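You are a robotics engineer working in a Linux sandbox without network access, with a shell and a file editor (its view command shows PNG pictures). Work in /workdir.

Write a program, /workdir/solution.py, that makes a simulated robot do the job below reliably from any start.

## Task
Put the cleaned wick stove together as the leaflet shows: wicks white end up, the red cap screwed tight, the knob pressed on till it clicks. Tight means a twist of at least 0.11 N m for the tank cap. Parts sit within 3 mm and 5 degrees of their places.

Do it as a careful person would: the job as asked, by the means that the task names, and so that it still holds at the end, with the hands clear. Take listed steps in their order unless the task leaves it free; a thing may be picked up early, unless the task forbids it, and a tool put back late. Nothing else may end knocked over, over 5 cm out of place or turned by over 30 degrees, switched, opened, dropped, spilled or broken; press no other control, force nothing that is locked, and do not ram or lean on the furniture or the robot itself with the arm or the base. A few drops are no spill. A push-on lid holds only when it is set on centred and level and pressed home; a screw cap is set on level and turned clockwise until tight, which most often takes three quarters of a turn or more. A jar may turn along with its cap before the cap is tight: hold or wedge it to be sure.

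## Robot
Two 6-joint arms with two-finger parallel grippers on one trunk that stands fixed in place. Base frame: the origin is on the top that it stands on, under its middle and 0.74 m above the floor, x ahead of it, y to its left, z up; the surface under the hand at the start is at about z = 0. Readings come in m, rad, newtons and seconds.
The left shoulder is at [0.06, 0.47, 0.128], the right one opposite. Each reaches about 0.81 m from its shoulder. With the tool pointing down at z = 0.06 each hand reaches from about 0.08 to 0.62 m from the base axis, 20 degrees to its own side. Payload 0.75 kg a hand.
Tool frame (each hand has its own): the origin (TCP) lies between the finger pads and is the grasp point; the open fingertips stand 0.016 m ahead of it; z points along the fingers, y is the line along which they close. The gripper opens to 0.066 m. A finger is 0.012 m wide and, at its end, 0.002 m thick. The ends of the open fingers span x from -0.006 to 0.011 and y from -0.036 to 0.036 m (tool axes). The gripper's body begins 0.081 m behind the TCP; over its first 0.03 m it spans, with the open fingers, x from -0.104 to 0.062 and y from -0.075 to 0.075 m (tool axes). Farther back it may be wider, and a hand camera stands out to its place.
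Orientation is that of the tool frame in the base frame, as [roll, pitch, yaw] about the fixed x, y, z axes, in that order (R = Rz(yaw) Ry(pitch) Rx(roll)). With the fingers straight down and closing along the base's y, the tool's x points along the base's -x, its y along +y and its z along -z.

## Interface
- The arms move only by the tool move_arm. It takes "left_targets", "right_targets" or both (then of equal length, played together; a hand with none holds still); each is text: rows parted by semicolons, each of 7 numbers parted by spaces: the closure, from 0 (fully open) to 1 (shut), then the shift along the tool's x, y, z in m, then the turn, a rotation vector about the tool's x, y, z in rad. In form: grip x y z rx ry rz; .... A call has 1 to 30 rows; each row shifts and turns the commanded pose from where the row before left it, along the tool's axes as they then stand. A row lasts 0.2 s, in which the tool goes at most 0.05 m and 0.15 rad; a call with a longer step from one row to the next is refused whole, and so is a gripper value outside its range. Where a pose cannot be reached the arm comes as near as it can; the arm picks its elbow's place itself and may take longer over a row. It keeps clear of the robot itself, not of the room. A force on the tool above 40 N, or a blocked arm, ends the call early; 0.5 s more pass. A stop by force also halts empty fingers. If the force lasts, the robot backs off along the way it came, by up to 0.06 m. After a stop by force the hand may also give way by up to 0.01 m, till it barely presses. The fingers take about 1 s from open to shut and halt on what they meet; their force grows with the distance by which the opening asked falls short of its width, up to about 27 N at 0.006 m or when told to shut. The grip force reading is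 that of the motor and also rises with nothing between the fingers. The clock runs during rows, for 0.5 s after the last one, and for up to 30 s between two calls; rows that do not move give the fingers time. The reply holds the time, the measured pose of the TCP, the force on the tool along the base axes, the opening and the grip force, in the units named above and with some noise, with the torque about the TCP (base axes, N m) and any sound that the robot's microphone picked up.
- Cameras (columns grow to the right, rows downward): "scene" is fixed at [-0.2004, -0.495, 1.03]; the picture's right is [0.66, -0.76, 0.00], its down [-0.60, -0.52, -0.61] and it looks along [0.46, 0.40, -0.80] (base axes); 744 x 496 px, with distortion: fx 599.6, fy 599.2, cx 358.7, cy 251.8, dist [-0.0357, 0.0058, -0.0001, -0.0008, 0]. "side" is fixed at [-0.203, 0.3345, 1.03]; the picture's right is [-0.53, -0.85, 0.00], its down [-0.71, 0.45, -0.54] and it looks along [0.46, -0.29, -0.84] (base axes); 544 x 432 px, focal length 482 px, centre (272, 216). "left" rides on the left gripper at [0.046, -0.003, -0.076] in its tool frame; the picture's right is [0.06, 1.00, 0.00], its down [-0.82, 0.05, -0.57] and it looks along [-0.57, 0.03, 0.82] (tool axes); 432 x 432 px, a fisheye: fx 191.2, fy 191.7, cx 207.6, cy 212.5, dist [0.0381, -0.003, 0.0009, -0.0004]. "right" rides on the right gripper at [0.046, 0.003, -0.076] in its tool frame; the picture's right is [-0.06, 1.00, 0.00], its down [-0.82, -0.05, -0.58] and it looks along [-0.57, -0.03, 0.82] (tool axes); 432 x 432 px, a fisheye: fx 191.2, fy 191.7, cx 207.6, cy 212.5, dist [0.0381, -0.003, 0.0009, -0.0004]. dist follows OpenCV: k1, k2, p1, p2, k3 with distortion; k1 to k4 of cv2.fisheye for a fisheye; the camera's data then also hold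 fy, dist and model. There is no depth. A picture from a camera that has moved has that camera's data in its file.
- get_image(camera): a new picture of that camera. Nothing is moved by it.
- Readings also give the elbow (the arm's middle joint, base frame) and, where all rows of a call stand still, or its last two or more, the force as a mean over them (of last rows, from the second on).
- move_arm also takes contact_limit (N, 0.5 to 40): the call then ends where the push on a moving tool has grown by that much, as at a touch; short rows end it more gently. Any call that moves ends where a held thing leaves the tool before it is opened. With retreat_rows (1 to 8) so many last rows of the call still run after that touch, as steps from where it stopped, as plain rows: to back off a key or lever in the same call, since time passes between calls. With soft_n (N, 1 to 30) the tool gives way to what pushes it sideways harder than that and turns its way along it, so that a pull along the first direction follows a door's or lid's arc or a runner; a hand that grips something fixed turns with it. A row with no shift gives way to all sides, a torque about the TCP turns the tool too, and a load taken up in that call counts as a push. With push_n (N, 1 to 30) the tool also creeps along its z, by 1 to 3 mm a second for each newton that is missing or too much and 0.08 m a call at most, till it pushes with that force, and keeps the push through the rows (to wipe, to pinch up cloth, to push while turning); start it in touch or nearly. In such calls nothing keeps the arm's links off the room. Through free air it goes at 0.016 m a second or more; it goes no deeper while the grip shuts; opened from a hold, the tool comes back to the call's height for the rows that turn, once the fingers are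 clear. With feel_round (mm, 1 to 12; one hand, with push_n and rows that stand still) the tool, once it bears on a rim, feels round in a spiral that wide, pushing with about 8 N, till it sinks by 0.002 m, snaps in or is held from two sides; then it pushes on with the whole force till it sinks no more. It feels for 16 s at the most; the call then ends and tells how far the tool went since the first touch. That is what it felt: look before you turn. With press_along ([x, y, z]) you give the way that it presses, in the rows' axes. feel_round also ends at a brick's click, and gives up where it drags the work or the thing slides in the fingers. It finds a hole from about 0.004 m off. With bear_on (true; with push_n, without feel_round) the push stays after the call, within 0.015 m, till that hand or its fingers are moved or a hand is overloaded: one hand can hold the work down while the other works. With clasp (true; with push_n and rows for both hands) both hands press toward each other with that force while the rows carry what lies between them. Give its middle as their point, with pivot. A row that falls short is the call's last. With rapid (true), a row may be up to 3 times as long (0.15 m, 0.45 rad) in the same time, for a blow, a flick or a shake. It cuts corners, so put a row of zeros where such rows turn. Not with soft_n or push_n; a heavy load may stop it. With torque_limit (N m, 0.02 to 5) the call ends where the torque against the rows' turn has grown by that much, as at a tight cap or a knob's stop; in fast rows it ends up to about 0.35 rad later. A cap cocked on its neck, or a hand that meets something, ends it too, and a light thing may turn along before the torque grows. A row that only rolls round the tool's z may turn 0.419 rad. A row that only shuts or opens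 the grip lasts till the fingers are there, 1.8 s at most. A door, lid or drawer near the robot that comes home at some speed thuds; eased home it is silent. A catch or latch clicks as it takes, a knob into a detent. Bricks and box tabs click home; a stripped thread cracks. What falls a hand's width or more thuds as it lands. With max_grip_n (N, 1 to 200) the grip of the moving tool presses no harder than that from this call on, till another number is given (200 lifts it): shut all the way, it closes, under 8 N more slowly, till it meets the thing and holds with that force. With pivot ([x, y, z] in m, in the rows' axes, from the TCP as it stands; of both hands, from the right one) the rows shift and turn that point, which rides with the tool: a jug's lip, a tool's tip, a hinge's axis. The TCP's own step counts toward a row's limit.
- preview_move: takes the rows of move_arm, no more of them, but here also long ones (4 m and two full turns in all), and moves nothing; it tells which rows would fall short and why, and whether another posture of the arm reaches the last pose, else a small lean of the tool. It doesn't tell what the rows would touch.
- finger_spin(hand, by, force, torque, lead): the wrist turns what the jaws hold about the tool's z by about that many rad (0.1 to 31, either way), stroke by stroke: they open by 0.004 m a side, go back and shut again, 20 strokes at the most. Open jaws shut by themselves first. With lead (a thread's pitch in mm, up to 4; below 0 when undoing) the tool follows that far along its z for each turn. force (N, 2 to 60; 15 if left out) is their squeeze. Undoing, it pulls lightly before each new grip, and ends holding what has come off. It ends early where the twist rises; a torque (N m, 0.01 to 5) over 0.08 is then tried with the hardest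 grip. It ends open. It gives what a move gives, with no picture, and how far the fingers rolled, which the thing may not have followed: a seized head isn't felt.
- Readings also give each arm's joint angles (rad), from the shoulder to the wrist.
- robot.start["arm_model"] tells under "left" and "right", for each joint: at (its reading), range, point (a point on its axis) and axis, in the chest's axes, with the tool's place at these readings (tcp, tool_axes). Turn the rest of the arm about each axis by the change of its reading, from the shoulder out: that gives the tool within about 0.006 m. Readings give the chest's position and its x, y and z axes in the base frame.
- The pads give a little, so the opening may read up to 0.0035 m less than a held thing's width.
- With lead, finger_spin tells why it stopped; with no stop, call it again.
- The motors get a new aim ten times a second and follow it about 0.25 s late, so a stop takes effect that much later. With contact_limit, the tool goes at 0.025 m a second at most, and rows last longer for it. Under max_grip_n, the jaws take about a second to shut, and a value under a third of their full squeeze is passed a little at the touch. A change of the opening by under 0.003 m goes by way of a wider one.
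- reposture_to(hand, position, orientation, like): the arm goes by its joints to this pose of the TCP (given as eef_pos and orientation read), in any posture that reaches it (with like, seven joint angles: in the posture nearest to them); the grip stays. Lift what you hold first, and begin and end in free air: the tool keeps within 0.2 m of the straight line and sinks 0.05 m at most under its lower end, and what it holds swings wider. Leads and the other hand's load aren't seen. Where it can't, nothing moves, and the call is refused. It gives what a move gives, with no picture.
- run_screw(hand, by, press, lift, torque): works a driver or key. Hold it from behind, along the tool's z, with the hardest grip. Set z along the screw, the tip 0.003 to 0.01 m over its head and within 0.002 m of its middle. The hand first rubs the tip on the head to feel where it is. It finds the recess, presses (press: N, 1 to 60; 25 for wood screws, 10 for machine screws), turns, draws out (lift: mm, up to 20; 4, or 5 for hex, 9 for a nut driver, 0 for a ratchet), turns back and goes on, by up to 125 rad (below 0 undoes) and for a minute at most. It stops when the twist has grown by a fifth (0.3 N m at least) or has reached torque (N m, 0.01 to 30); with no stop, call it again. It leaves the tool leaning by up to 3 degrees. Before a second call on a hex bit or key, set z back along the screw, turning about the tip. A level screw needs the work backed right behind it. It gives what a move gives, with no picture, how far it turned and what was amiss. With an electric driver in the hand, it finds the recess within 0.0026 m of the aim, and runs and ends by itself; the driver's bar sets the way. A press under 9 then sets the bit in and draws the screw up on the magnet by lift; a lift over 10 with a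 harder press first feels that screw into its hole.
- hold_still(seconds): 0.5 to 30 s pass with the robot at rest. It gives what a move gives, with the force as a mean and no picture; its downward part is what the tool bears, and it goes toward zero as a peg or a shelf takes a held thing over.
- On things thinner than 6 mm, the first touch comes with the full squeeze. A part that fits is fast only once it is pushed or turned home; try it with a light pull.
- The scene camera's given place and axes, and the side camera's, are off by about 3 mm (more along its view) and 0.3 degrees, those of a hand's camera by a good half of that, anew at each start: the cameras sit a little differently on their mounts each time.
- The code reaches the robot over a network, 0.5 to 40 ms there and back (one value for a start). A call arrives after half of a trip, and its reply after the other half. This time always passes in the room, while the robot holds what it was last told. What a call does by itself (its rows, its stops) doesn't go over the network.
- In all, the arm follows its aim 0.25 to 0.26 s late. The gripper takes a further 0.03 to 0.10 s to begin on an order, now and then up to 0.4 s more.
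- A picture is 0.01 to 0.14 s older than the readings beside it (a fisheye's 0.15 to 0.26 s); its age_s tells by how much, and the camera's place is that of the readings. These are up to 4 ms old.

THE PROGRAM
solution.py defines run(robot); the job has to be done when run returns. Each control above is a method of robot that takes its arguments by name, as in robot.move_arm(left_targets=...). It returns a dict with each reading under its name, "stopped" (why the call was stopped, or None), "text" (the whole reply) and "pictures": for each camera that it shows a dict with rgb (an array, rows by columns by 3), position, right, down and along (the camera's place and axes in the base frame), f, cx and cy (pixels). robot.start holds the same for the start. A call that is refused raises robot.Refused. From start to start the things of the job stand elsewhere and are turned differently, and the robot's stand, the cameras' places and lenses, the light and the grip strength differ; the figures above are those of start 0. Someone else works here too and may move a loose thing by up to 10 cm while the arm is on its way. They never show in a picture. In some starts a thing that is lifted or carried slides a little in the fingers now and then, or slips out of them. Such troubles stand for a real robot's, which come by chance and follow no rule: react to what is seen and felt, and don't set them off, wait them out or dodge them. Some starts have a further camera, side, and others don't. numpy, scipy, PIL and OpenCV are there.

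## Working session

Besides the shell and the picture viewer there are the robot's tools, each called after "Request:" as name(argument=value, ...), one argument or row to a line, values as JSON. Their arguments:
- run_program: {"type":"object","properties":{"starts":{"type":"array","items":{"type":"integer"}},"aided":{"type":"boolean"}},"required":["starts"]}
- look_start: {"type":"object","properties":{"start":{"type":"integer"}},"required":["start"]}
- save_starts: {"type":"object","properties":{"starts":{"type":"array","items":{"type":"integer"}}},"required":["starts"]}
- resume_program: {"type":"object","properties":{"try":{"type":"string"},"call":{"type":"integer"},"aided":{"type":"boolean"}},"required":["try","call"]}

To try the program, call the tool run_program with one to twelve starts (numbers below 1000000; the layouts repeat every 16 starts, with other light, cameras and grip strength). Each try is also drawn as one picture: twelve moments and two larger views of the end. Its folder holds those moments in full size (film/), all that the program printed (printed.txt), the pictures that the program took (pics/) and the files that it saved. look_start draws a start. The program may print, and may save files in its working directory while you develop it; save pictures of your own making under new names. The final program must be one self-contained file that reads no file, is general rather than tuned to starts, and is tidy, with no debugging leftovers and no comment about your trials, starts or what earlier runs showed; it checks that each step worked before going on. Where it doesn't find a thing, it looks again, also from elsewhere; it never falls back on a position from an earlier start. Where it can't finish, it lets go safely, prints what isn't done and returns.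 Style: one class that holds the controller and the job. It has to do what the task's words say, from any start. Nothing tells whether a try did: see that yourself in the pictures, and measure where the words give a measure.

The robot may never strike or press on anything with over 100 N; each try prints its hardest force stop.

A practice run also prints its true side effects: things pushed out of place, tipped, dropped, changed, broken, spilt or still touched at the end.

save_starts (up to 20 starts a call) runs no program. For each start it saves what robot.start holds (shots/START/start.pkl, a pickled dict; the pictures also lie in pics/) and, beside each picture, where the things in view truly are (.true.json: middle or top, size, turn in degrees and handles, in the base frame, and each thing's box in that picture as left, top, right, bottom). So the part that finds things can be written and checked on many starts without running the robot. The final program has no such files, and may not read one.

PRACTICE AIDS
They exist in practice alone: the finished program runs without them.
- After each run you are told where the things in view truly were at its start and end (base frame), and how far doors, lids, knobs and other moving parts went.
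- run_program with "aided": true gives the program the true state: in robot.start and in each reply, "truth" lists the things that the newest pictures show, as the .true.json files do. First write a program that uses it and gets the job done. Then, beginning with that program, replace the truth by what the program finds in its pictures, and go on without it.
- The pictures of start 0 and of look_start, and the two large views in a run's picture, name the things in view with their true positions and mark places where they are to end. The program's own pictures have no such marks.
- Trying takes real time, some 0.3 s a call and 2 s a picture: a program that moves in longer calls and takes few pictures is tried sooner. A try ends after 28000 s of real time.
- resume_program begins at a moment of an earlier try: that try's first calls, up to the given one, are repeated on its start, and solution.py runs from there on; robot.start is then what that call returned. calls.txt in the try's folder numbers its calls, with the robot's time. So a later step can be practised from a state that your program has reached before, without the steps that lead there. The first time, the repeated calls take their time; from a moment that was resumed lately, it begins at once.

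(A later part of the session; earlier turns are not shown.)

```bash
cd /workdir && cat src/d_shapes.py src/e_find.py
```

```text
# ---------------------------------------------------------------- shapes, in millimetres

FOOT, TOP = ("foot",), ("top",)


def drum(radius, foot, top, bore=0, at=(0, 0), fillet=0, rims=FOOT + TOP):
    """An upright cylinder or tube, and those of its rims that show as edges."""
    rings = [(*at, z, radius, sign * fillet) for rim, z, sign in (("foot", foot, -1), ("top", top, 1)) if rim in rims]
    inset = 0.38 * fillet
    return dict(walls=[(*at, foot, top, radius, bore)], bodies=[(*at, foot + inset, top - inset, radius - inset, bore)],
                rings=rings + ([(*at, top, bore, 0)] if bore else []))


def circle(radius, z, at=(0, 0)):
    return dict(rings=[(*at, z, radius, 0)])


def filling(radius, foot, top, places):
    """Round bodies that take up room but show no edges."""
    return dict(bodies=[(*at, foot, top, radius, 0) for at in places])


def make_shape(*pieces, sunk=-np.inf):
    """Joins pieces to a shape; while it stands, a rack may hide it up to the height `sunk`."""
    fields = dict(walls=(-1, 6), bodies=(-1, 6), rings=(-1, 5), lines=(-1, 2, 3))
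    return SimpleNamespace(**{name: MM * np.reshape([row for piece in pieces for row in piece.get(name, ())], size)
                              for name, size in fields.items()}, sunk=sunk * MM)


def around(radius, count, first=0.0):
    """Places spread evenly round a circle."""
    return [polar(radius, first + 2 * np.pi * k / count) for k in range(count)]


def fin(angle, inner, outer, half, top):
    """A radial rib of the pot stand."""
    corners = np.array([(inner, -half, top), (outer, -half, top), (outer, half, top), (inner, half, top)])
    corners = corners @ spin(2, angle).T
    return dict(lines=list(zip(corners, np.roll(corners, 1, 0))),
                **filling(half, 16, top, [polar(r, angle) for r in np.linspace(inner + half, outer - half, 4)]))


def finger_edges(width):
    """The edges of the fingers and their rail that the hand's camera sees, in the tool's frame."""
    corners = np.array([(17.3, 20.8, -27), (9.2, 0.3, 15.8), (-0.7, 0, 14.7), (-24.4, 6.55, -50),
                        (27.2, 23, -46.8), (27.2, 14, -46.8)]) + (0, width / MM / 2, 0)
    lines = [corners[[a, b]] * (1, side, 1) for a, b in ((0, 1), (1, 2), (2, 3), (4, 5)) for side in (-1, 1)]
    return make_shape(dict(lines=lines + [[(-49.7, -25, -66.4), (-49.7, 25, -66.4)]]))


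def block(near, far, step):
    """Points that fill the room between two rectangles, each given as (z, x from, x to, y from, y to)."""
    points = []
    for z, x0, x1, y0, y1 in np.linspace(near, far, int(abs(near[0] - far[0]) / step) + 2):
        points += [(x, y, z) for x in np.linspace(x0, x1, int((x1 - x0) / step) + 2)
                   for y in np.linspace(y0, y1, int((y1 - y0) / step) + 2)]
    return np.array(points) * MM


# Points that fill the fingers and the rest of the hand, in the tool's frame.
FINGER_BLOCKS = (block((16, -1, 9.5, -0.2, 1.5), (-58, -28, 24, 6, 30), 13),
                 block((-46, 10, 30, 5, 25), (-81, -24, 30, 4, 26), 20))
HAND_BODY = np.vstack([block((-81, -22, 20, -75, 75), (-106, -22, 20, -75, 75), 15),
                       block((-70, 46, 62, -9, 9), (-100, 20, 62, -9, 9), 19),
                       block((-100, -104, -40, -22, 22), (-135, -104, -40, -22, 22), 18),
                       block((-120, -32, 32, -32, 32), (-220, -32, 32, -32, 32), 33)])
# The hand as the other one avoids it: x, y, z, half the height and radius of upright cylinders.
HAND_LUMPS = np.array([(0, 0, -20, 40, 55), (0, 0, -100, 60, 90), (-75, 0, -118, 35, 40), (0, 0, -200, 50, 50)]) * MM


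def finger_blocks(width):
    return [(points + (0, width / 2, 0)) * (1, side, 1) for points in FINGER_BLOCKS for side in (-1, 1)]


# Places on the tank.
TUBES, POSTS = around(48, 8, 22.5 * DEG), around(113, 3)
AXIS, FILLER, SPINDLE = (0, 0), polar(104, 201 * DEG), polar(104, 159 * DEG)

# Limits of hue (degrees), saturation and brightness.
BLUE, RED, BRASS = (170, 240, 0.2, 1, 0, 1), (-25, 11, 0.3, 1, 0.15, 1), (28, 80, 0.25, 1, 0, 1)
DARK, WHITE = (-90, 270, 0, 0.4, 0, 0.5), (-90, 270, 0, 0.33, 0.25, 1)
# Loose parts stand on the table or on a tray's floor, about this far to either side of FLOOR.
FLOOR = 2 * MM
# Half the length, half the width and the height of a tray and of the wicks' rack.
TRAY, RACK = np.array([175, 155, 16]) * MM, np.array([146, 15, 24]) * MM
TANK_HEIGHT, LOOSE_HEIGHT = 0.21, 0.105


def kind(shape, face, rim, tint=None, patch=0, turns=0):
    """How a thing looks: the height and radius of its plainest rim, its tint at the radius `patch`,
    and the number of turns that leave it the same (0: round)."""
    return dict(shape=shape, face=face * MM, rim=rim * MM, tint=tint, patch=patch * MM, turns=turns,
                size=2 * shape.bodies[:, 4].max(), height=max(*shape.rings[:, 2], *shape.bodies[:, 3]))


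def fitting(places, seat, entry, clear=0, short=0):
    """Where a part goes on the tank: the heights of its foot when it is seated, when it begins to enter and
    when it clears what stands there, and how far short of its seat it is let go."""
    return dict(seats=[pose(MM * np.array([*at, seat])) for at in places], entry=(entry - seat) * MM,
                clear=(max(clear, entry) - seat) * MM, short=short * MM)


def holding(grip, width, mass, tilts, offset=0, squeeze=27):
    """How a part is held: at what height and distance from its axis, and with what tilts of the hand."""
    return dict(grip=grip * MM, width=width * MM, mass=mass, tilts=DEG * np.array(tilts), offset=offset * MM,
                squeeze=squeeze)


TANK = kind(make_shape(drum(124.5, 10, 62, fillet=4), drum(30, 62, 108, rims=TOP),
                       drum(13.5, 62, 79.5, bore=10.5, at=FILLER),
                       drum(8, 62, 80, at=SPINDLE), drum(3, 80, 92, at=SPINDLE, rims=()),
                       *[drum(8.3, 62, 119.7, bore=6.4, at=at) for at in TUBES],
                       *[drum(7.6, 62, 200, at=at, rims=TOP) for at in POSTS],
                       *[drum(3.8, 200, 214, at=at, rims=()) for at in POSTS]),
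            face=58, rim=124, tint=BLUE, patch=90, turns=1)

# The parts, in the order of the leaflet.
PARTS = {
    "strainer": {
        **kind(make_shape(drum(9.2, 0, 16.5, rims=FOOT), drum(13, 16.5, 17.7, bore=9, rims=TOP)),
               face=18, rim=13, tint=BRASS, patch=11),
        **fitting([FILLER], seat=63.8, entry=80, short=9),
        **holding(grip=12, width=26, mass=0.01, tilts=(0, 10, 20, 30, -10, -22, -32), squeeze=15)},
    "knob": {
        **kind(make_shape(drum(14, 0, 20, rims=FOOT), circle(13.4, 20.8)), face=19, rim=14, tint=DARK, patch=7),
        **fitting([SPINDLE], seat=79, entry=92),
        **holding(grip=11, width=28, mass=0.01, tilts=(0, 10, 20, 30, -10, -22, -32))},
    "cap": {
        **kind(make_shape(drum(18, 0, 17, rims=FOOT), circle(17.1, 17.8)), face=17, rim=17.5, tint=RED, patch=10),
        **fitting([FILLER], seat=78, entry=83),
        **holding(grip=9, width=36, mass=0.01, tilts=(0, 10, 20, 30, -10, -22, -32))},
    "ring": {
        **kind(make_shape(drum(82, 0, 8.5, bore=79.1), filling(82, 0, 3.5, [AXIS]), drum(33.5, 3.7, 9, rims=FOOT),
                          drum(13.5, 9, 40, fillet=1, rims=TOP), *[circle(9.2, 3.7, at) for at in TUBES]),
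               face=8, rim=81, turns=8),
        **fitting([AXIS], seat=108.3, entry=119.7),
        **holding(grip=24, width=28, mass=0.15, tilts=(0, 10, 20, -10))},
    "wick": {
        **kind(make_shape(drum(5.4, 0, 44.2, fillet=1.6, rims=FOOT), drum(5.5, 44.2, 67.5, rims=FOOT),
                          circle(5.8, 67.5), sunk=26),
               face=68, rim=5.5, tint=WHITE, patch=2.5),
        **fitting(TUBES, seat=80, entry=119.7, short=4),
        **holding(grip=58, width=11, mass=0.005, tilts=(0, 10, 20, 25, 30, 35, 40, 45), squeeze=15)},
    "inner": {
        **kind(make_shape(drum(37.1, 0, 70, bore=34.2, rims=TOP)), face=70, rim=36),
        **fitting([AXIS], seat=112.3, entry=117, clear=148),
        **holding(grip=56, width=3.3, mass=0.07, tilts=(0, 10), offset=35.8)},
    "spreader": {
        **kind(make_shape(drum(33, 0, 8.5, rims=()), drum(39.5, 8.5, 10.3, rims=TOP), drum(8.1, 10.3, 26.5)),
               face=10, rim=40, tint=BRASS, patch=25),
        **fitting([AXIS], seat=174.3, entry=182),
        **holding(grip=19, width=17, mass=0.05, tilts=(0, 10, 20, -10, -18))},
    "middle": {
        **kind(make_shape(drum(60.8, 0, 85, bore=57.9, rims=TOP), circle(60.8, 82.3)), face=85, rim=60),
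        **fitting([AXIS], seat=112.3, entry=119.7, clear=200),
        **holding(grip=67, width=3.3, mass=0.12, tilts=(0, 10), offset=59.8)},
    "outer": {
        **kind(make_shape(drum(77.2, 0, 99.6, bore=74.2), circle(74.2, 0)), face=100, rim=76),
        **fitting([AXIS], seat=112.3, entry=117, clear=200),
        **holding(grip=82, width=3, mass=0.18, tilts=(0, 10), offset=76)},
    "stand": {
        **kind(make_shape(drum(106, 0, 4.8, bore=84.3), circle(84.3, 0),
                          *[drum(11, 0, 4.8, bore=5, at=at) for at in POSTS],
                          *[fin((30 + 60 * k) * DEG, 51, 102.4, 2.6, 32) for k in range(6)]),
               face=4, rim=106, tint=DARK, patch=95, turns=3),
        **fitting([AXIS], seat=200, entry=216),
        **holding(grip=24, width=52, mass=0.2, tilts=(20, 25, 30, 35, 40, 45), offset=76.7)},
}

# The robot's own mast and shoulders, and the planes (normal, offset) of table, side wall and leaflet.
SHOULDER_PLATE = 0.113
FIXTURES = np.array([(0, 0, 0, 0.11, 0.047, 0), (0, 0, 0, 0.9, 0.025, 0),
                     *[(x, y, 0, top, radius, 0) for x, y, _ in SHOULDERS.values()
                       for top, radius in ((0.092, SHOULDER_PLATE), (0.17, 0.08))]])
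BOUNDS = np.array([(0, 0, 1, -0.002), (0, 1, 0, 0.625), (-0.87, 0, 0.49, 0.485)])


def standing(shape, frame):
    """A shape's bodies in the base frame."""
    x, y, foot, top, radius, bore = shape.bodies.T
    ends = carry(frame, [np.c_[x, y, foot], np.c_[x, y, top]])
    sway = radius * np.sin(lean_of(frame))
    return np.c_[ends.mean(0)[:, :2], ends[..., 2].min(0) - sway, ends[..., 2].max(0) + sway,
                 radius + length((ends[1] - ends[0])[:, :2]) / 2, bore]


def skin(shape):
    """Points spread over a shape's bodies."""
    return np.array([(x + dx, y + dy, z) for x, y, foot, top, radius, _ in shape.bodies
                     for z in np.linspace(foot, top, int((top - foot) / 0.025) + 1)
                     for dx, dy in around(radius, int(radius / 0.003) + 2)])


def crowding(points, margins, bodies):
    """0 where all points keep their margin from all bodies and bounds; 1 more for each one touched."""
    low, high = points.min(0) - margins.max(), points.max(0) + margins.max()
    x, y, foot, top, radius, _ = bodies.T
    near = ((np.c_[x + radius, y + radius, top] > low) & (np.c_[x - radius, y - radius, foot] < high)).all(1)
    x, y, foot, top, radius, bore = bodies[near].T
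    out = np.hypot(points[:, :1] - x, points[:, 1:2] - y)
    across = np.maximum(out - radius, np.where(bore > 0, bore - out, -1))
    along = np.maximum(points[:, 2:] - top, foot - points[:, 2:])
    gaps = np.where((across > 0) & (along > 0), np.hypot(across, along), np.maximum(across, along))
    gaps = np.c_[gaps, points @ BOUNDS[:, :3].T + BOUNDS[:, 3]]
    return np.square(np.clip(1 - (gaps / margins[:, None]).min(0), 0, 2)).sum()


# ---------------------------------------------------------------- finding things

# A grid over the table, on which the views are compared.
CELL = 1.5 * MM
TABLE = np.stack(np.meshgrid(np.arange(-0.09, 0.6, CELL), np.arange(-0.63, 0.6, CELL)), -1)


def tinted(colours, tint):
    """Which colours lie within a tint's limits of hue, saturation and brightness."""
    hsv = cv2.cvtColor(np.float32(colours).reshape(-1, colours.shape[-2], 3) / 255, cv2.COLOR_RGB2HSV)
    hsv[..., 0] = (hsv[..., 0] + 90) % 360 - 90
    return ((hsv >= tint[::2]) & (hsv <= tint[1::2])).all(-1).reshape(colours.shape[:-1])


def has_tint(view, thing, frame):
    if not thing.tint:
        return True
    pixels = project(view, carry(frame, [(*at, thing.face) for at in around(thing.patch, 16)]))
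    return tinted(sample(view.rgb, pixels), thing.tint).sum() > 0.4 * in_sight(view, pixels).sum()


def laid_flat(view, height):
    """A view on the table's grid at a height: its colours, its edges (complex, with their direction doubled),
    which cells it shows, and how finely."""
    coarse = cv2.resize(TABLE, None, fx=0.25, fy=0.25)
    pixels = project(view, np.dstack([coarse, np.full(coarse.shape[:2], height)]))
    pixels = cv2.resize(pixels, None, fx=4, fy=4)[:len(TABLE), :TABLE.shape[1]]
    colours, seen = sample(view.rgb, pixels), np.float32(in_sight(view, pixels))
    dy, dx = np.gradient(colours, axis=(0, 1))
    squares = np.square(dx + 1j * dy)
    (ux, vx), (uy, vy) = np.moveaxis(np.gradient(pixels, axis=(0, 1)), -1, 1)
    return SimpleNamespace(colours=colours, seen=seen, detail=np.minimum(abs(ux * vy - uy * vx), 1),
                           edges=seen * squares.sum(-1) / (abs(squares).sum(-1) + 10 + view.grain ** 2))


def agreement(edges, pattern):
    return cv2.filter2D(edges.real, -1, pattern.real) + cv2.filter2D(edges.imag, -1, pattern.imag)


def rim_votes(view, thing, floor):
    """For each cell of the table, how well a view shows the thing's round top there, and if it could."""
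    flat, half = laid_flat(view, thing.face + floor), int(thing.size / 2 / CELL) + 3
    y, x = CELL * np.mgrid[-half:half + 1, -half:half + 1]
    rim, patch = (np.exp(-np.square((np.hypot(x, y) - at) / CELL)) for at in (thing.rim, thing.patch))
    rim, patch = rim / rim.sum(), patch / patch.sum()
    votes = agreement(flat.edges, rim * np.exp(2j * np.arctan2(y, x)))
    if thing.tint:
        votes *= 0.2 + 0.8 * cv2.filter2D(np.float32(tinted(flat.colours, thing.tint)), -1, patch)
    return flat.detail * [cv2.dilate(np.maximum(votes, 0), np.ones((5, 5))), cv2.filter2D(flat.seen, -1, rim)]


def tray_rims(views, tank):
    """Round bodies along the rims of the two trays that stand beside the tank."""
    flats = [laid_flat(view, TRAY[2]) for view in views]
    edges = sum(flat.edges * flat.detail for flat in flats) / (sum(flat.seen * flat.detail for flat in flats) + 0.6)
    edges = np.complex64(ndimage.gaussian_filter(edges, 1)[::2, ::2])
    along, sides = np.linspace(-1, 1, 61), np.array([[1], [1j], [-1], [-1j]])
    square, normals = (sides * (1 + 1j * along)).ravel(), np.repeat(sides, len(along))
    rim = square.real * TRAY[0] + 1j * square.imag * TRAY[1]
    turns, votes = np.exp(1j * np.arange(0, np.pi, 1.5 * DEG)), []
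    for turn in turns:
        pattern, cells = np.zeros((161, 161), complex), np.round(rim * turn / (2 * CELL)) + 80 + 80j
        pattern[cells.imag.astype(int), cells.real.astype(int)] = np.square(normals * turn) / len(rim)
        votes.append(agreement(edges, pattern))
    spots, rims = TABLE[::2, ::2] @ (1, 1j), []
    votes = np.array(votes) * (abs(spots - complex(*tank[:2, 3])) > 1.5 * TRAY[1])
    for _ in range(2):
        turn, *cell = np.unravel_index(votes.argmax(), votes.shape)
        if votes.max() > 0.15:
            rims += [(at.real, at.imag, 0, TRAY[2], 3.5 * MM, 0) for at in spots[tuple(cell)] + rim * turns[turn]]
        votes *= abs(spots - spots[tuple(cell)]) > 2 * TRAY[1]
    return np.reshape(rims, (-1, 6))


def rack_under(wicks):
    """Round bodies that fill the rack in which wicks with these poses stand."""
    if len(wicks) < 2:
        return np.zeros((0, 6))
    spots = np.array(wicks)[:, :2, 3]
    axes = np.linalg.svd(spots - spots.mean(0))[2]
    grid = (RACK[:2] - 4 * MM) * np.mgrid[-1:1:41j, -1:1:4j].reshape(2, -1).T
    return np.array([(*at, 0, RACK[2], 5 * MM, 0) for at in spots.mean(0) + grid @ axes])


def likely_spots(views, thing, count, floor=FLOOR):
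    """The spots of the table where the views agree best on the thing's top."""
    votes, chances = sum(rim_votes(view, thing, floor) for view in views)
    score = cv2.GaussianBlur(votes / (chances + 0.6), (0, 0), 1)
    peaks = (score == ndimage.maximum_filter(score, 15)) & (score > 0.02)
    peaks &= (TABLE @ BOUNDS[1:, :2].T + BOUNDS[1:, 3] > 0).all(-1)
    order = np.argsort(-score[peaks])[:count]
    return list(zip(TABLE[peaks][order], score[peaks][order]))


def confirm(views, thing, guess, doubt, others=()):
    """Fits a guess to the views that show it largest. Gives the mean pose and how well they support it."""
    def size_in(view):
        probes = edge_probes(view, thing.shape, guess, others, 1)
        return 0 if probes is None else len(probes.pixels)

    fits = []
    for view in sorted(views, key=size_in)[:-5:-1]:
        fit = fit_shape([view], thing.shape, guess, doubt, others)
        if fit:
            fits.append((fit.support * (1 if has_tint(view, thing, fit.pose) else 0.6), twist_between(guess, fit.pose)))
    if not fits:
        return guess, 0
    supports, twists = map(np.array, zip(*sorted(fits, key=lambda fit: -fit[0])[:3]))
    return nudged(guess, np.average(twists, 0, supports ** 4 + 1e-9)), supports.mean()


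def best_turn(views, thing, frame, doubt, others=()):
    """The frame turned about the vertical so that the thing's outline fits the views best."""
    if not thing.turns:
        return frame
    guesses = [frame @ upright(0, 0, 0, yaw) for yaw in np.arange(0, 2 * np.pi / thing.turns, 12 * DEG)]
    return max((confirm(views, thing, guess, doubt, others) for guess in guesses), key=lambda found: found[1])[0]
```

```bash
cd /workdir && cat src/c_vision.py src/b_arm.py; cat dev/build.py dev/full.py dev/hooks.py dev/ev.py
```

```text
# ---------------------------------------------------------------- pictures

def make_view(picture):
    """A picture with its lens, the camera's pose, its grain, and the mask of what is clear to see."""
    u, _, v = np.linalg.svd(np.array([picture[k] for k in ("right", "down", "along")], float).T)
    rgb = np.asarray(picture["rgb"], np.float32)
    view = SimpleNamespace(
        pose=pose(picture["position"], u @ v),
        focal=np.array([picture["f"], picture.get("fy", picture["f"])]),
        centre=np.array([picture["cx"], picture["cy"]]),
        dist=np.array(picture.get("dist", np.zeros(5)), float),
        fisheye=picture.get("model") == "fisheye",
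        rgb=cv2.GaussianBlur(rgb, (0, 0), 0.55),
        clear=np.zeros(rgb.shape[:2], np.uint8))
    view.clear[3:-3, 3:-3] = 1
    middle = view.rgb[40:200, 80:-80]
    view.grain = np.percentile(length(middle[:, 1:] - middle[:, :-1]), 35)
    if view.fisheye:
        rows, columns = np.indices(view.clear.shape)
        view.clear[np.hypot(columns - view.centre[0], rows - view.centre[1]) > 1.12 * view.focal[0]] = 0
    return view


def project(view, points):
    """The pixels of points in the base frame."""
    x, y, z = np.moveaxis(carry(inverse(view.pose), points), -1, 0)
    if view.fisheye:
        radius = np.maximum(np.hypot(x, y), 1e-9)
        angle = np.minimum(np.arctan2(radius, z), 1.7)
        scale = angle * np.polyval([*view.dist[3::-1], 1], angle ** 2) / radius
        flat = x * scale, y * scale
    else:
        k1, k2, p1, p2, k3 = view.dist
        x, y = np.clip([x / np.maximum(z, 1e-3), y / np.maximum(z, 1e-3)], -1.2, 1.2)
        r2 = x * x + y * y
        scale = np.polyval([k3, k2, k1, 1], r2)
        flat = (x * scale + 2 * p1 * x * y + p2 * (r2 + 2 * x * x),
                y * scale + 2 * p2 * x * y + p1 * (r2 + 2 * y * y))
    return np.stack(flat, -1) * view.focal + view.centre


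def sample(image, pixels, mode=cv2.INTER_LINEAR):
    """The image's values at an array of pixels."""
    grid = np.asarray(pixels, np.float32)
    if grid.size == 0:
        return np.zeros(grid.shape[:-1] + image.shape[2:], image.dtype)
    values = cv2.remap(image, grid.reshape(-1, grid.shape[-2], 2), None, mode)
    return values.reshape(grid.shape[:-1] + image.shape[2:])


def in_sight(view, pixels):
    return sample(view.clear, pixels, cv2.INTER_NEAREST) > 0


def outline(shape, eye, focal):
    """Points on a shape's edges as seen from `eye`, a few pixels apart, with their tangents."""
    lines = list(shape.lines)
    for x, y, foot, top, radius, _ in shape.walls:
        towards = eye[:2] - (x, y)
        if length(towards) > 1.05 * radius and top - foot > 5 * MM:
            for side in (-1, 1):
                dx, dy = polar(radius, np.arctan2(towards[1], towards[0]) + side * np.arccos(radius / length(towards)))
                lines.append(np.array([(x + dx, y + dy, foot), (x + dx, y + dy, top)]))
    points, tangents = [], []
    for x, y, z, radius, fillet in shape.rings:
        count = int(np.clip(2 * np.pi * radius * focal / length(eye - (x, y, z)) / 2.5, 8, 140))
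        outward = np.c_[(*polar(1, np.arange(count) * 2 * np.pi / count), np.zeros(count))]
        ring, tangent = (x, y, z) + radius * outward, outward[:, [1, 0, 2]] * (-1, 1, 1)
        if fillet:
            # A rounded rim shows only where the line of sight grazes it.
            normal = unit(np.cross(tangent, ring - eye))
            normal *= np.sign(normal[:, 2:] * fillet)
            grazed = (normal * outward).sum(1) > 0
            ring, tangent = (ring + abs(fillet) * (normal - outward) - fillet * UP)[grazed], tangent[grazed]
        points.append(ring)
        tangents.append(tangent)
    for start, end in lines:
        count = int(np.clip(focal * length(unit(start - eye) - unit(end - eye)) / 2.5, 1, 40))
        points.append(start + np.outer((np.arange(count) + 0.5) / count, end - start))
        tangents.append(np.tile(unit(end - start), (count, 1)))
    return np.vstack(points), np.vstack(tangents)


def hidden(points, eye, shape, frame, margin):
    """Which points lie behind the shape's round bodies, each grown by `margin`."""
    back = inverse(frame)
    start = carry(back, points)[:, None]
    way = carry(back, eye) - start
    x, y, foot, top, radius, bore = shape.bodies.T
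    dx, dy, rise = start[..., 0] - x, start[..., 1] - y, way[..., 2] + 1e-9
    ends = np.array([foot - margin - start[..., 2], top + margin - start[..., 2]]) / rise
    speed = way[..., 0] ** 2 + way[..., 1] ** 2 + 1e-12
    nearest = -(dx * way[..., 0] + dy * way[..., 1]) / speed
    miss = dx * dx + dy * dy - nearest ** 2 * speed
    outer = np.sqrt(np.maximum((radius + margin) ** 2 - miss, 0) / speed)
    inner = np.sqrt(np.maximum(np.where(bore > 0, bore - margin, 0) ** 2 - miss, 0) / speed)
    enter = np.maximum(np.maximum(ends.min(0), nearest - outer), 0)
    leave = np.minimum(np.minimum(ends.max(0), nearest + outer), 1)
    return ((enter < leave) & ((enter < nearest - inner) | (leave > nearest + inner))).any(1)


def visible(view, points, shape, frame, others):
    """Which points of a shape are hidden neither by itself, nor by the others, nor by a hand."""
    eye = view.pose[:3, 3]
    seen = in_sight(view, project(view, points)) & ~hidden(points, eye, shape, frame, -0.15 * MM)
    seen &= (points[:, 2] > shape.sunk) | (lean_of(frame) > 20 * DEG)
    for other, other_frame in others:
        seen &= ~hidden(points, eye, other, other_frame, 0.6 * MM)
    return seen


def edge_probes(view, shape, frame, others, reach):
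    """Searches across the shape's expected outline for edges, `reach` pixels to either side."""
    points, tangents = outline(shape, carry(inverse(frame), view.pose[:3, 3]), view.focal[0])
    points, tangents = carry(frame, points), tangents @ frame[:3, :3].T
    seen = visible(view, points, shape, frame, others)
    if seen.sum() < 12:
        return None
    points, tangents = points[seen], tangents[seen]
    pixels = project(view, points)
    flow = (project(view, points[:, None] + 1e-5 * np.eye(3)) - pixels[:, None]) / 1e-5
    along = unit(np.einsum("nk,nkp->np", tangents, flow))
    normal = along[:, ::-1] * (1, -1)
    shift = np.einsum("nkp,np->nk", flow, normal)
    steps = np.arange(-reach - 1, reach + 1.1, 0.5)
    grid = pixels[:, None] + steps[:, None] * normal[:, None]
    colours = sum(sample(view.rgb, grid + k * along[:, None], cv2.INTER_CUBIC) for k in (-1, 0, 1)) / 3
    slope = length(colours[:, 2:] - colours[:, :-2])
    before, here, after = slope[:, :-2], slope[:, 1:-1], slope[:, 2:]
    peak = (here > before) & (here >= after) & in_sight(view, grid[:, 2:-2])
    contrast = np.maximum(here - 1.5 - 1.5 * view.grain, 0)
    return SimpleNamespace(
        pixels=pixels,
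        slopes=np.c_[shift, np.cross(points - frame[:3, 3], shift)],
        offsets=steps[2:-2] + peak * 0.25 * (after - before) / np.maximum(2 * here - before - after, 1e-6),
        strength=peak * contrast / (contrast + 4))


def best_twist(probes, covariance, reach):
    """The twist within the given spread that lays most of the outline on edges."""
    random = np.random.default_rng(0)
    root = np.linalg.cholesky(covariance)
    slopes = (probes.slopes @ root).astype(np.float32)
    gains, axes = np.linalg.eigh(slopes.T @ slopes / len(slopes))
    gains = np.sqrt(np.maximum(gains, 1e-9))
    thin = slice(None, None, len(slopes) // 400 + 1)
    slopes, strength = slopes[thin], np.pad(probes.strength[thin], ((0, 0), (8, 8)))
    rows = np.arange(len(slopes))
    guesses = np.vstack([np.zeros(6), 1.2 * random.standard_normal((1500, 6))])
    for width, keep in ((1.6, 40), (1.1, 20), (0.8, 8), (0.6, 1)):
        bell = np.exp(-0.5 * (np.arange(-7, 8) / 2 / width) ** 2)
        field = np.max([weight * np.roll(strength, k - 7, 1) for k, weight in enumerate(bell)], 0)
        cells = np.clip(2 * (guesses @ slopes.T + reach) + 8.5, 0, field.shape[1] - 1).astype(int)
        score = field[rows, cells].mean(1) - 0.002 * (guesses ** 2).sum(1)
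        best = guesses[np.argsort(-score)[:keep]]
        scatter = random.standard_normal((800, 6)) * np.minimum(0.4 * width / gains, 0.6) @ axes.T
        guesses = np.vstack([best, np.repeat(best, 800 // keep, 0) + scatter])
    return root @ best[0]


def fit_shape(views, shape, guess, covariance, others=(), start=None):
    """Fits a shape's outline to some views at once. Gives its pose, what the views alone tell of it
    (information) and the share of the outline that lies on edges (support); None if it is hidden."""
    def probed(frame, reach):
        found = [vars(one) for one in (edge_probes(view, shape, frame, others, reach) for view in views) if one]
        if not found:
            return None
        return SimpleNamespace(**{key: np.concatenate([one[key] for one in found]) for key in found[0]})

    probes = probed(guess, 1)
    if probes is None:
        return None
    if start is None:
        play = np.sqrt(np.einsum("ni,ij,nj->n", probes.slopes, covariance, probes.slopes))
        reach = int(np.clip(3 * np.percentile(play, 90) + 2, 4, 40))
        start = nudged(guess, best_twist(probed(guess, reach), covariance, reach))
    frame, prior = start, np.linalg.inv(covariance)
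    for width in (1.2, 0.8, 0.7):
        probes = probed(frame, 4)
        if probes is None:
            return None
        rows, step, strayed = np.arange(len(probes.slopes)), np.zeros(6), twist_between(guess, frame)
        for _ in range(6):
            gaps = probes.offsets - (probes.slopes @ step)[:, None]
            pull = probes.strength * np.exp(-0.5 * (gaps / width) ** 2)
            chosen = pull.argmax(1)
            weight = pull[rows, chosen]
            weighted = probes.slopes.T * weight / (0.5 + weight.sum() / 100)
            information = weighted @ probes.slopes
            step = np.linalg.solve(information + prior, weighted @ probes.offsets[rows, chosen] - prior @ strayed)
        frame = nudged(frame, step)
    return SimpleNamespace(pose=frame, information=information, support=weight.mean())


def blot(view, points):
    """Masks what a convex body before the camera hides."""
    if (points.mean(0) - view.pose[:3, 3]) @ view.pose[:3, 2] < 0:
        return
    hull = cv2.convexHull(np.round(project(view, points)).astype(np.int32))
    cv2.fillConvexPoly(view.clear, hull, 0)
    cv2.polylines(view.clear, [hull], True, 0, 3)


# ---------------------------------------------------------------- arms

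SHOULDERS = {"left": np.array([0.06, 0.47, 0.128]), "right": np.array([0.06, -0.47, 0.128])}
UPPER_ARM, FOREARM, HAND = np.array([0.05955, 0.0, 0.3]), 0.3, 0.1997
ARM_RADIUS = 0.03
# Each joint's axis, the link that follows it, and its working range.
LINKS = ((2, 0 * UP), (1, UPPER_ARM), (1, FOREARM * UP), (2, 0 * UP), (1, 0 * UP), (2, HAND * UP))
JOINT_RANGE = np.array([(-2.9, 2.9), (-1.7, 1.15), (0.5, 2.85), (-1.9, 1.9), (0.35, 2.08), (-2.8, 2.8)])
# The joint motions from which detours are drawn.
DETOURS = np.array([(0.25, 0, 0, 0, 0, 0.25), (0, 0.25, -0.25, 0, 0, 0), (0, 0, 0.1, 0, -0.1, 0),
                    (0, 0, 0, 0.05, 0, 0), (0, 0, 0, 0, 0.05, 0), (0, 0, 0, 0, 0, 0.5)])
# The tool's axes with the fingers down, the point where the fingertips pinch, and their widest opening.
DOWN, PINCH, OPENING = np.diag([-1.0, 1.0, -1.0]), np.array([4.0, 0.0, 14.0]) * MM, 66 * MM

# How far each joint trails its command: dry friction (rad), its growth with load and the sag (rad per N m).
FRICTION = np.array([2.0, 4.0, 8.7, 3.5, 5.0, 1.7]) * 1e-3
LOAD_FRICTION = np.array([0.0, 1.45, 0.0, 0.0, 0.0, 0.0]) * 1e-3
SAG = np.array([0.0, 3.0, 2.3, 12.0, 8.0, 0.0]) * 1e-3

# How far an arm may be from its readings: joint offsets, flex per N m, and a rest that changes with posture.
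JOINT_DOUBT = np.array([1.5, 1.5, 1.5, 3.0, 3.0, 3.0]) * DEG
FLEX_DOUBT = np.array([0.01, 4.0, 4.0, 20.0, 20.0, 10.0]) * 1e-3
SLACK = spread(0.6 * MM, 0.6 * MM, 0.15 * DEG, 0.15 * DEG)


def chain(shoulder, joints, load=0.0):
    """The tool's pose at these joint angles, its slopes by them, and gravity's torque on each joint."""
    place, turn, points, axes = shoulder, np.eye(3), np.zeros((6, 3)), np.zeros((6, 3))
    for k, (axis, link) in enumerate(LINKS):
        points[k], axes[k] = place, turn[:, axis]
        turn = turn @ spin(axis, joints[k])
        place = place + turn @ link
    moment = np.zeros((6, 3))
    for borne_by, mass, centre in ((2, 0.8, points[1:3].mean(0)), (3, 0.7, points[2:4].mean(0)),
                                   (6, 0.8, points[4] + turn @ (-0.012, 0, 0.08)), (6, load, place)):
        moment[:borne_by] += 9.81 * mass * (centre - points[:borne_by])
    return SimpleNamespace(tool=pose(place, turn), slopes=np.r_[np.cross(axes, place - points).T, axes.T],
                           torque=axes[:, 1] * moment[:, 0] - axes[:, 0] * moment[:, 1])


def joints_for(shoulder, tool):
    """The joint angles, elbow up, that come nearest to a pose of the tool."""
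    wrist = tool[:3, 3] - HAND * tool[:3, 2] - shoulder
    upper, crook = length(UPPER_ARM), np.arctan2(UPPER_ARM[0], UPPER_ARM[2])
    bend = np.arccos(np.clip((wrist @ wrist - upper ** 2 - FOREARM ** 2) / (2 * upper * FOREARM), -1, 0.99))
    waist = np.arctan2(wrist[1], wrist[0])
    lift = np.arctan2(length(wrist[:2]), wrist[2]) - np.arctan2(FOREARM * np.sin(bend), upper + FOREARM * np.cos(bend))
    rest = (spin(2, waist) @ spin(1, lift + bend)).T @ tool[:3, :3]
    return np.array([waist, lift - crook, bend + crook, np.arctan2(rest[1, 2], rest[0, 2]),
                     np.arccos(np.clip(rest[2, 2], -1, 1)), np.arctan2(rest[2, 1], -rest[2, 0])])


def leeway(joints):
    """How far the nearest joint is from the end of its working range; below 0 out of reach."""
    return min((joints - JOINT_RANGE[:, 0]).min(), (JOINT_RANGE[:, 1] - joints).min())


def limb_points(shoulder, joints):
    """Points on both flanks of the forearm, and on the upper arm's crook where it faces the side wall."""
    upper = spin(2, joints[0]) @ spin(1, joints[1])
    forearm = pose(shoulder + upper @ UPPER_ARM, upper @ spin(1, joints[2]))
    flanks = [(0, side * ARM_RADIUS, share * FOREARM) for side in (-1, 1) for share in (0.4, 0.55, 0.7, 0.85, 1)]
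    return np.vstack([carry(forearm, flanks), shoulder + upper @ (UPPER_ARM * UP) - (0, ARM_RADIUS, 0)])


def pointing(yaw, tilt):
    """The tool's axes with the fingers down, then swung forward by `tilt` in the direction `yaw`."""
    return spin(2, yaw) @ spin(1, -tilt) @ DOWN


def closure_for(width):
    return float(np.clip(1 - width / OPENING, 0, 1))


def bearing(start, end):
    return np.arctan2(end[1] - start[1], end[0] - start[0])


def straight(start, end, stride):
    """The poses that lead straight from one to another, a stride apart at most."""
    twist = twist_between(start, end)
    count = int(max(length(twist[:3]) / stride, length(twist[3:]) / 0.14)) + 1
    return [nudged(start, twist * k / count) for k in range(1, count + 1)]


def swept(shoulder, *postures, stride=0.025):
    """The tool's poses as the joints turn evenly from posture to posture."""
    poses = []
    for first, last in zip(postures, postures[1:]):
        slopes = chain(shoulder, (first + last) / 2).slopes
        count = int(max(length(slopes[:3] @ (last - first)) / stride, abs(last - first).max() / 0.11)) + 1
        poses += [chain(shoulder, joints).tool for joints in np.linspace(first, last, count + 1)[1:]]
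    return poses

import sys,glob,base64,zlib
s=''.join(open(f).read() for f in sorted(glob.glob('/workdir/src/*.py')))
if len(sys.argv)>1:
    s+='\nCK=None\n'+open('/workdir/dev/hooks.py').read()
    for f in sys.argv[1:]:
        s+='\n'+(open(f).read() if f.endswith('.py') else 'CK=%r\n'%base64.b64encode(zlib.compress(open(f,'rb').read())))
open('/workdir/solution.py','w').write(s); compile(s,'solution.py','exec')
def script(s): s.run()
import pickle, traceback, io, builtins, time
LOG=[]; TXT=io.StringIO()
np.set_printoptions(suppress=True,linewidth=220,formatter={'float':lambda v:f'{v:.1f}'})
def say(*a): builtins.print(*a,file=TXT)
NAMES={'fuel strainer':'strainer','burner ring':'ring','stove wick':'wick','inner sleeve':'inner','middle sleeve':'middle','outer sleeve':'outer','flame spreader':'spreader','pot stand':'stand','tank cap':'cap'}
NP=[0]; _ep=edge_probes
def edge_probes(*a):
    r=_ep(*a); NP[0]=len(r.pixels) if r else 0; return r
class Spy:
    def __init__(s,r): s.r=r; s.start=r.start; s.Refused=r.Refused; s.n=0; s.time=0; s.truth=r.start.get('truth'); s.pic=None; s.last=r.start; s.cap=None; s.tw=[]
    def __getattr__(s,k):
        f=getattr(s.r,k)
        def g(**kw):
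            s.n+=1
            try: r=f(**kw)
            except s.Refused as e: say(s.n,'REFUSED',k,str(e)[:200]); raise
            s.time=r.get('time',s.time); s.truth=r.get('truth',s.truth)
            if k=='get_image': s.pic=r['pictures'][kw['camera']]
            else:
                s.last=r
                if s.cap and k=='move_arm' and kw.get(s.cap+'_targets','0')[0]=='1': s.tw.append('%.2f'%r[s.cap+'_wrist_torque'][2]+'!'*bool(r['stopped'])+'/'*('torque_limit' in kw))
                extra=[l for l in r['text'].split('\n') if l.strip() and not l.startswith(('time','head pan','left_','right_','chest','hardest','stops so','stopped')) and 'allow a turn' not in l]
                if extra or r['stopped']: say(s.n,'  >>',k,r['stopped'],' | '.join(extra)[:400])
            return r
        return g
class Dev(StoveAssembler):
    tag=''
    def __init__(s,r):
        super().__init__(Spy(r))
        def init(m,t): Exception.__init__(m,t); say(s.robot.n,'MISHAP',t)
        Mishap.__init__=init
    def note(s,v,**k):
        v.log=dict(n=s.robot.n,pic=s.robot.pic,pose=v.pose,clear=np.packbits(v.clear),tag=s.tag,name=v.camera.name,truth=s.robot.truth,things=[(t.name,s.where(t)) for t in s.things],fits=[],**k); LOG.append(v.log)
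    def look(s,arm):
        say(s.robot.n+2,'look',arm.name,s.tag,f't={s.robot.time}')
        v=super().look(arm); s.note(v,q=arm.joints,w=arm.width,tool=s.where(arm)); return v
    def measure(s,vs,t,start=None):
        v=vs[0]; g,_,D=s.sighting(v,t); f=super().measure(vs,t,start)
        if f is not None:
            d=twist_between(g,f.pose); f.chi=d@np.linalg.solve(D,d); f.d=d
            if hasattr(v,'log'): v.log['fits'].append((t.name,inverse(v.pose)@g,inverse(v.pose)@f.pose,f.support))
            if (t.name!='fingers' or f.chi>15) and (start is None or t.name=='tank'): say(f'     fit {t.name} s={f.support:.2f} n={NP[0]} sh=1 chi={f.chi:.0f}',d[:3]/MM,d[3:]/DEG)
        return f
    def believe(s,v,t,f):
        super().believe(v,t,f)
        if hasattr(v,'log'):
            v.log.update(pose=v.pose,things=[(t.name,s.where(t)) for t in s.things])
            if v.camera.parent: v.log['tool']=s.where(v.camera.parent)
    def settle(s,arm,goal,tolerance=.5*MM,point=PINCH):
        n=s.robot.n; m0=carry(goal,point)-carry(s.where(arm),point); r=super().settle(arm,goal,tolerance,point)
        say(s.robot.n,f'   settle {s.robot.n-n} .',m0/MM,(carry(goal,point)-carry(s.where(arm),point))/MM); return r
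    def plan(s,part,seat):
        s.checkpoint(); s.tag=part.name; p=super().plan(part,seat); s.p=p; say(s.robot.n,'=====',part.name,p.arm.name,f'tilt {p.tilt/DEG:.0f} cost {p.cost:.2f}',s.where(part)[:3,3]/MM); return p
    def inspect(s,part,slip,arm,*o):
        r=super().inspect(part,slip,arm,*o)
        if arm.held is part:
            d=inverse(pose(PINCH))@inverse(s.where(arm))@s.where(part)@s.p.hold@pose(PINCH); say(s.robot.n,f'   inhand {part.name} w={arm.width/MM:.1f} s={r:.2f}',d[:3,3]/MM,turn_of(d)/DEG)
        return r
    def misfit(s,part,seat):
        d=super().misfit(part,seat)
        if part.parent is not None and getattr(s,'said',0)!=s.robot.n: s.said=s.robot.n; say(s.robot.n,'   at',part.name,d[:3]/MM,d[3:]/DEG,f'F',np.array(s.robot.last[s.p.arm.name+'_wrist_force']))
        return d
    def seated(s,arm,part,seat):
        n=s.robot.n; r=super().seated(arm,part,seat); d=s.misfit(part,seat)
        if s.robot.n>n+4: say(n+4,'NOTE doubt')
        say(s.robot.n,'SEATED' if r else 'UNSEATED',part.name,d[:3]/MM,d[3:]/DEG); return r
    def rise(s,arm,h):
        if arm.held: say(s.robot.n,'NOTE again')
        return super().rise(arm,h)
    def find_parts(s,views,name,may_lean=False):
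        n=len(s.things); super().find_parts(views,name,may_lean)
        say(s.robot.n,'found',name,*[np.r_[s.where(t)[:3,3]/MM,lean_of(s.where(t))/DEG] for t in s.things[n:]],'NOTE missing'*bool(s.missing(name)),
            *[f"TRUE {np.array(t['centre'])/MM} {t.get('tilt')}" for t in s.truths() if s.tag and name!='wick' and NAMES.get(t['name'])==name])
    def route(s,arm,goal):
        t=time.process_time(); r=super().route(arm,goal); say(s.robot.n,'travel',arm.name,goal[:3,3]/MM,f'{len(r[0])} poses {time.process_time()-t:.1f}s worst {r[1]:.2f}'); return r
    def survey(s):
        super().survey(); T=s.where(s.tank); say(s.robot.n,'TANK',T[:3,3]/MM,f'{yaw_of(T)/DEG:.1f}',len(s.fixtures))
    def screw_down(s,cap,arm,*a):
        s.robot.cap=arm.name
        try: return super().screw_down(cap,arm,*a)
        finally: say(s.robot.n,'TWIST',*s.robot.tw); s.robot.cap=None
    def watch_tank(s,arm,part):
        r=super().watch_tank(arm,part)
        if not r: say(s.robot.n,'NOTE tank lost')
        return r
    def stand_by(s,*a,**k):
        r=super().stand_by(*a,**k)
        if not r: say(s.robot.n,'parked instead')
        return r
    def checkpoint(s):
        pickle.dump((s.robot.n,{k:v for k,v in s.__dict__.items() if k!='robot'}),open(f'ck_{s.robot.n}.pkl','wb')); say(s.robot.n,'checkpoint')
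    def truths(s):
        t=s.robot.truth
        return t['things'] if isinstance(t,dict) else t or []
def run(robot):
    s=Dev(robot)
    if CK:
        import base64,zlib
        s.robot.n,d=pickle.loads(zlib.decompress(base64.b64decode(CK))); s.__dict__.update(d)
    try: script(s)
    except Exception: print(traceback.format_exc()[-900:])
    finally:
        for a in s.arms: say(a.name,'offsets',s.state[a.errors][:6]/DEG,'flex',s.state[a.errors][6:]*1e3,'cam',s.state[a.camera.cells]*1e3,'trail',a.trail.ravel()*1e3)
        say('cpu',time.process_time())
        pickle.dump(LOG,open('log.pkl','wb')); open('say.txt','w').write(TXT.getvalue())
import sys,re,glob
# compact event list per run:  ev.py runprefix
for d in sorted(glob.glob(f'/workdir/runs/{sys.argv[1]}*'),key=lambda d:int(d.split('start')[1])):
    o=[]; last=None
    try: L=open(d+'/say.txt').read().split('\n')
    except OSError: print(d,'no log'); continue
    for l in L:
        w=l.split(); e=None
        if 'UNSEATED' in l or 'MISHAP' in l or 'NOTE' in l: e=l[:110]
        elif 'SEATED' in l: o.append(w[2][:2])
        elif 'REFUSED' in l: e=w[0]+' REF'
        elif '>>' in l and 'heard: snap' not in l and 'torque grew' not in l: e=w[0]+' '+re.sub(r'; the commanded pose.*one|approached as far as the arm can|None|move_arm','',' '.join(w[2:]))[:130]
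        elif 'inhand' in l:
            v=list(map(float,re.findall(r'-?\d+\.\d+',l)))[2:]
            if (max(map(abs,v[:3]))>4 or max(map(abs,v[3:]))>6) and (not last or last[0]!=w[2] or max(abs(a-b) for a,b in zip(v,last[1]))>3): e=f'{w[0]} slid {w[2]} '+','.join(f'{x:.0f}' for x in v); last=(w[2],v)
        elif 'worst' in l and float(w[-1])>.4: e=f'{w[0]} worst {w[-1]}'
        if e and not (o and o[-1].split()[1:3]==f'[{e}]'.split()[1:3] and 'slid' not in e and 'NOTE' not in e): o.append(f'[{e}]')
    print(d.split('/')[-1],' '.join(o)[:int(sys.argv[2]) if len(sys.argv)>2 else 900])
```

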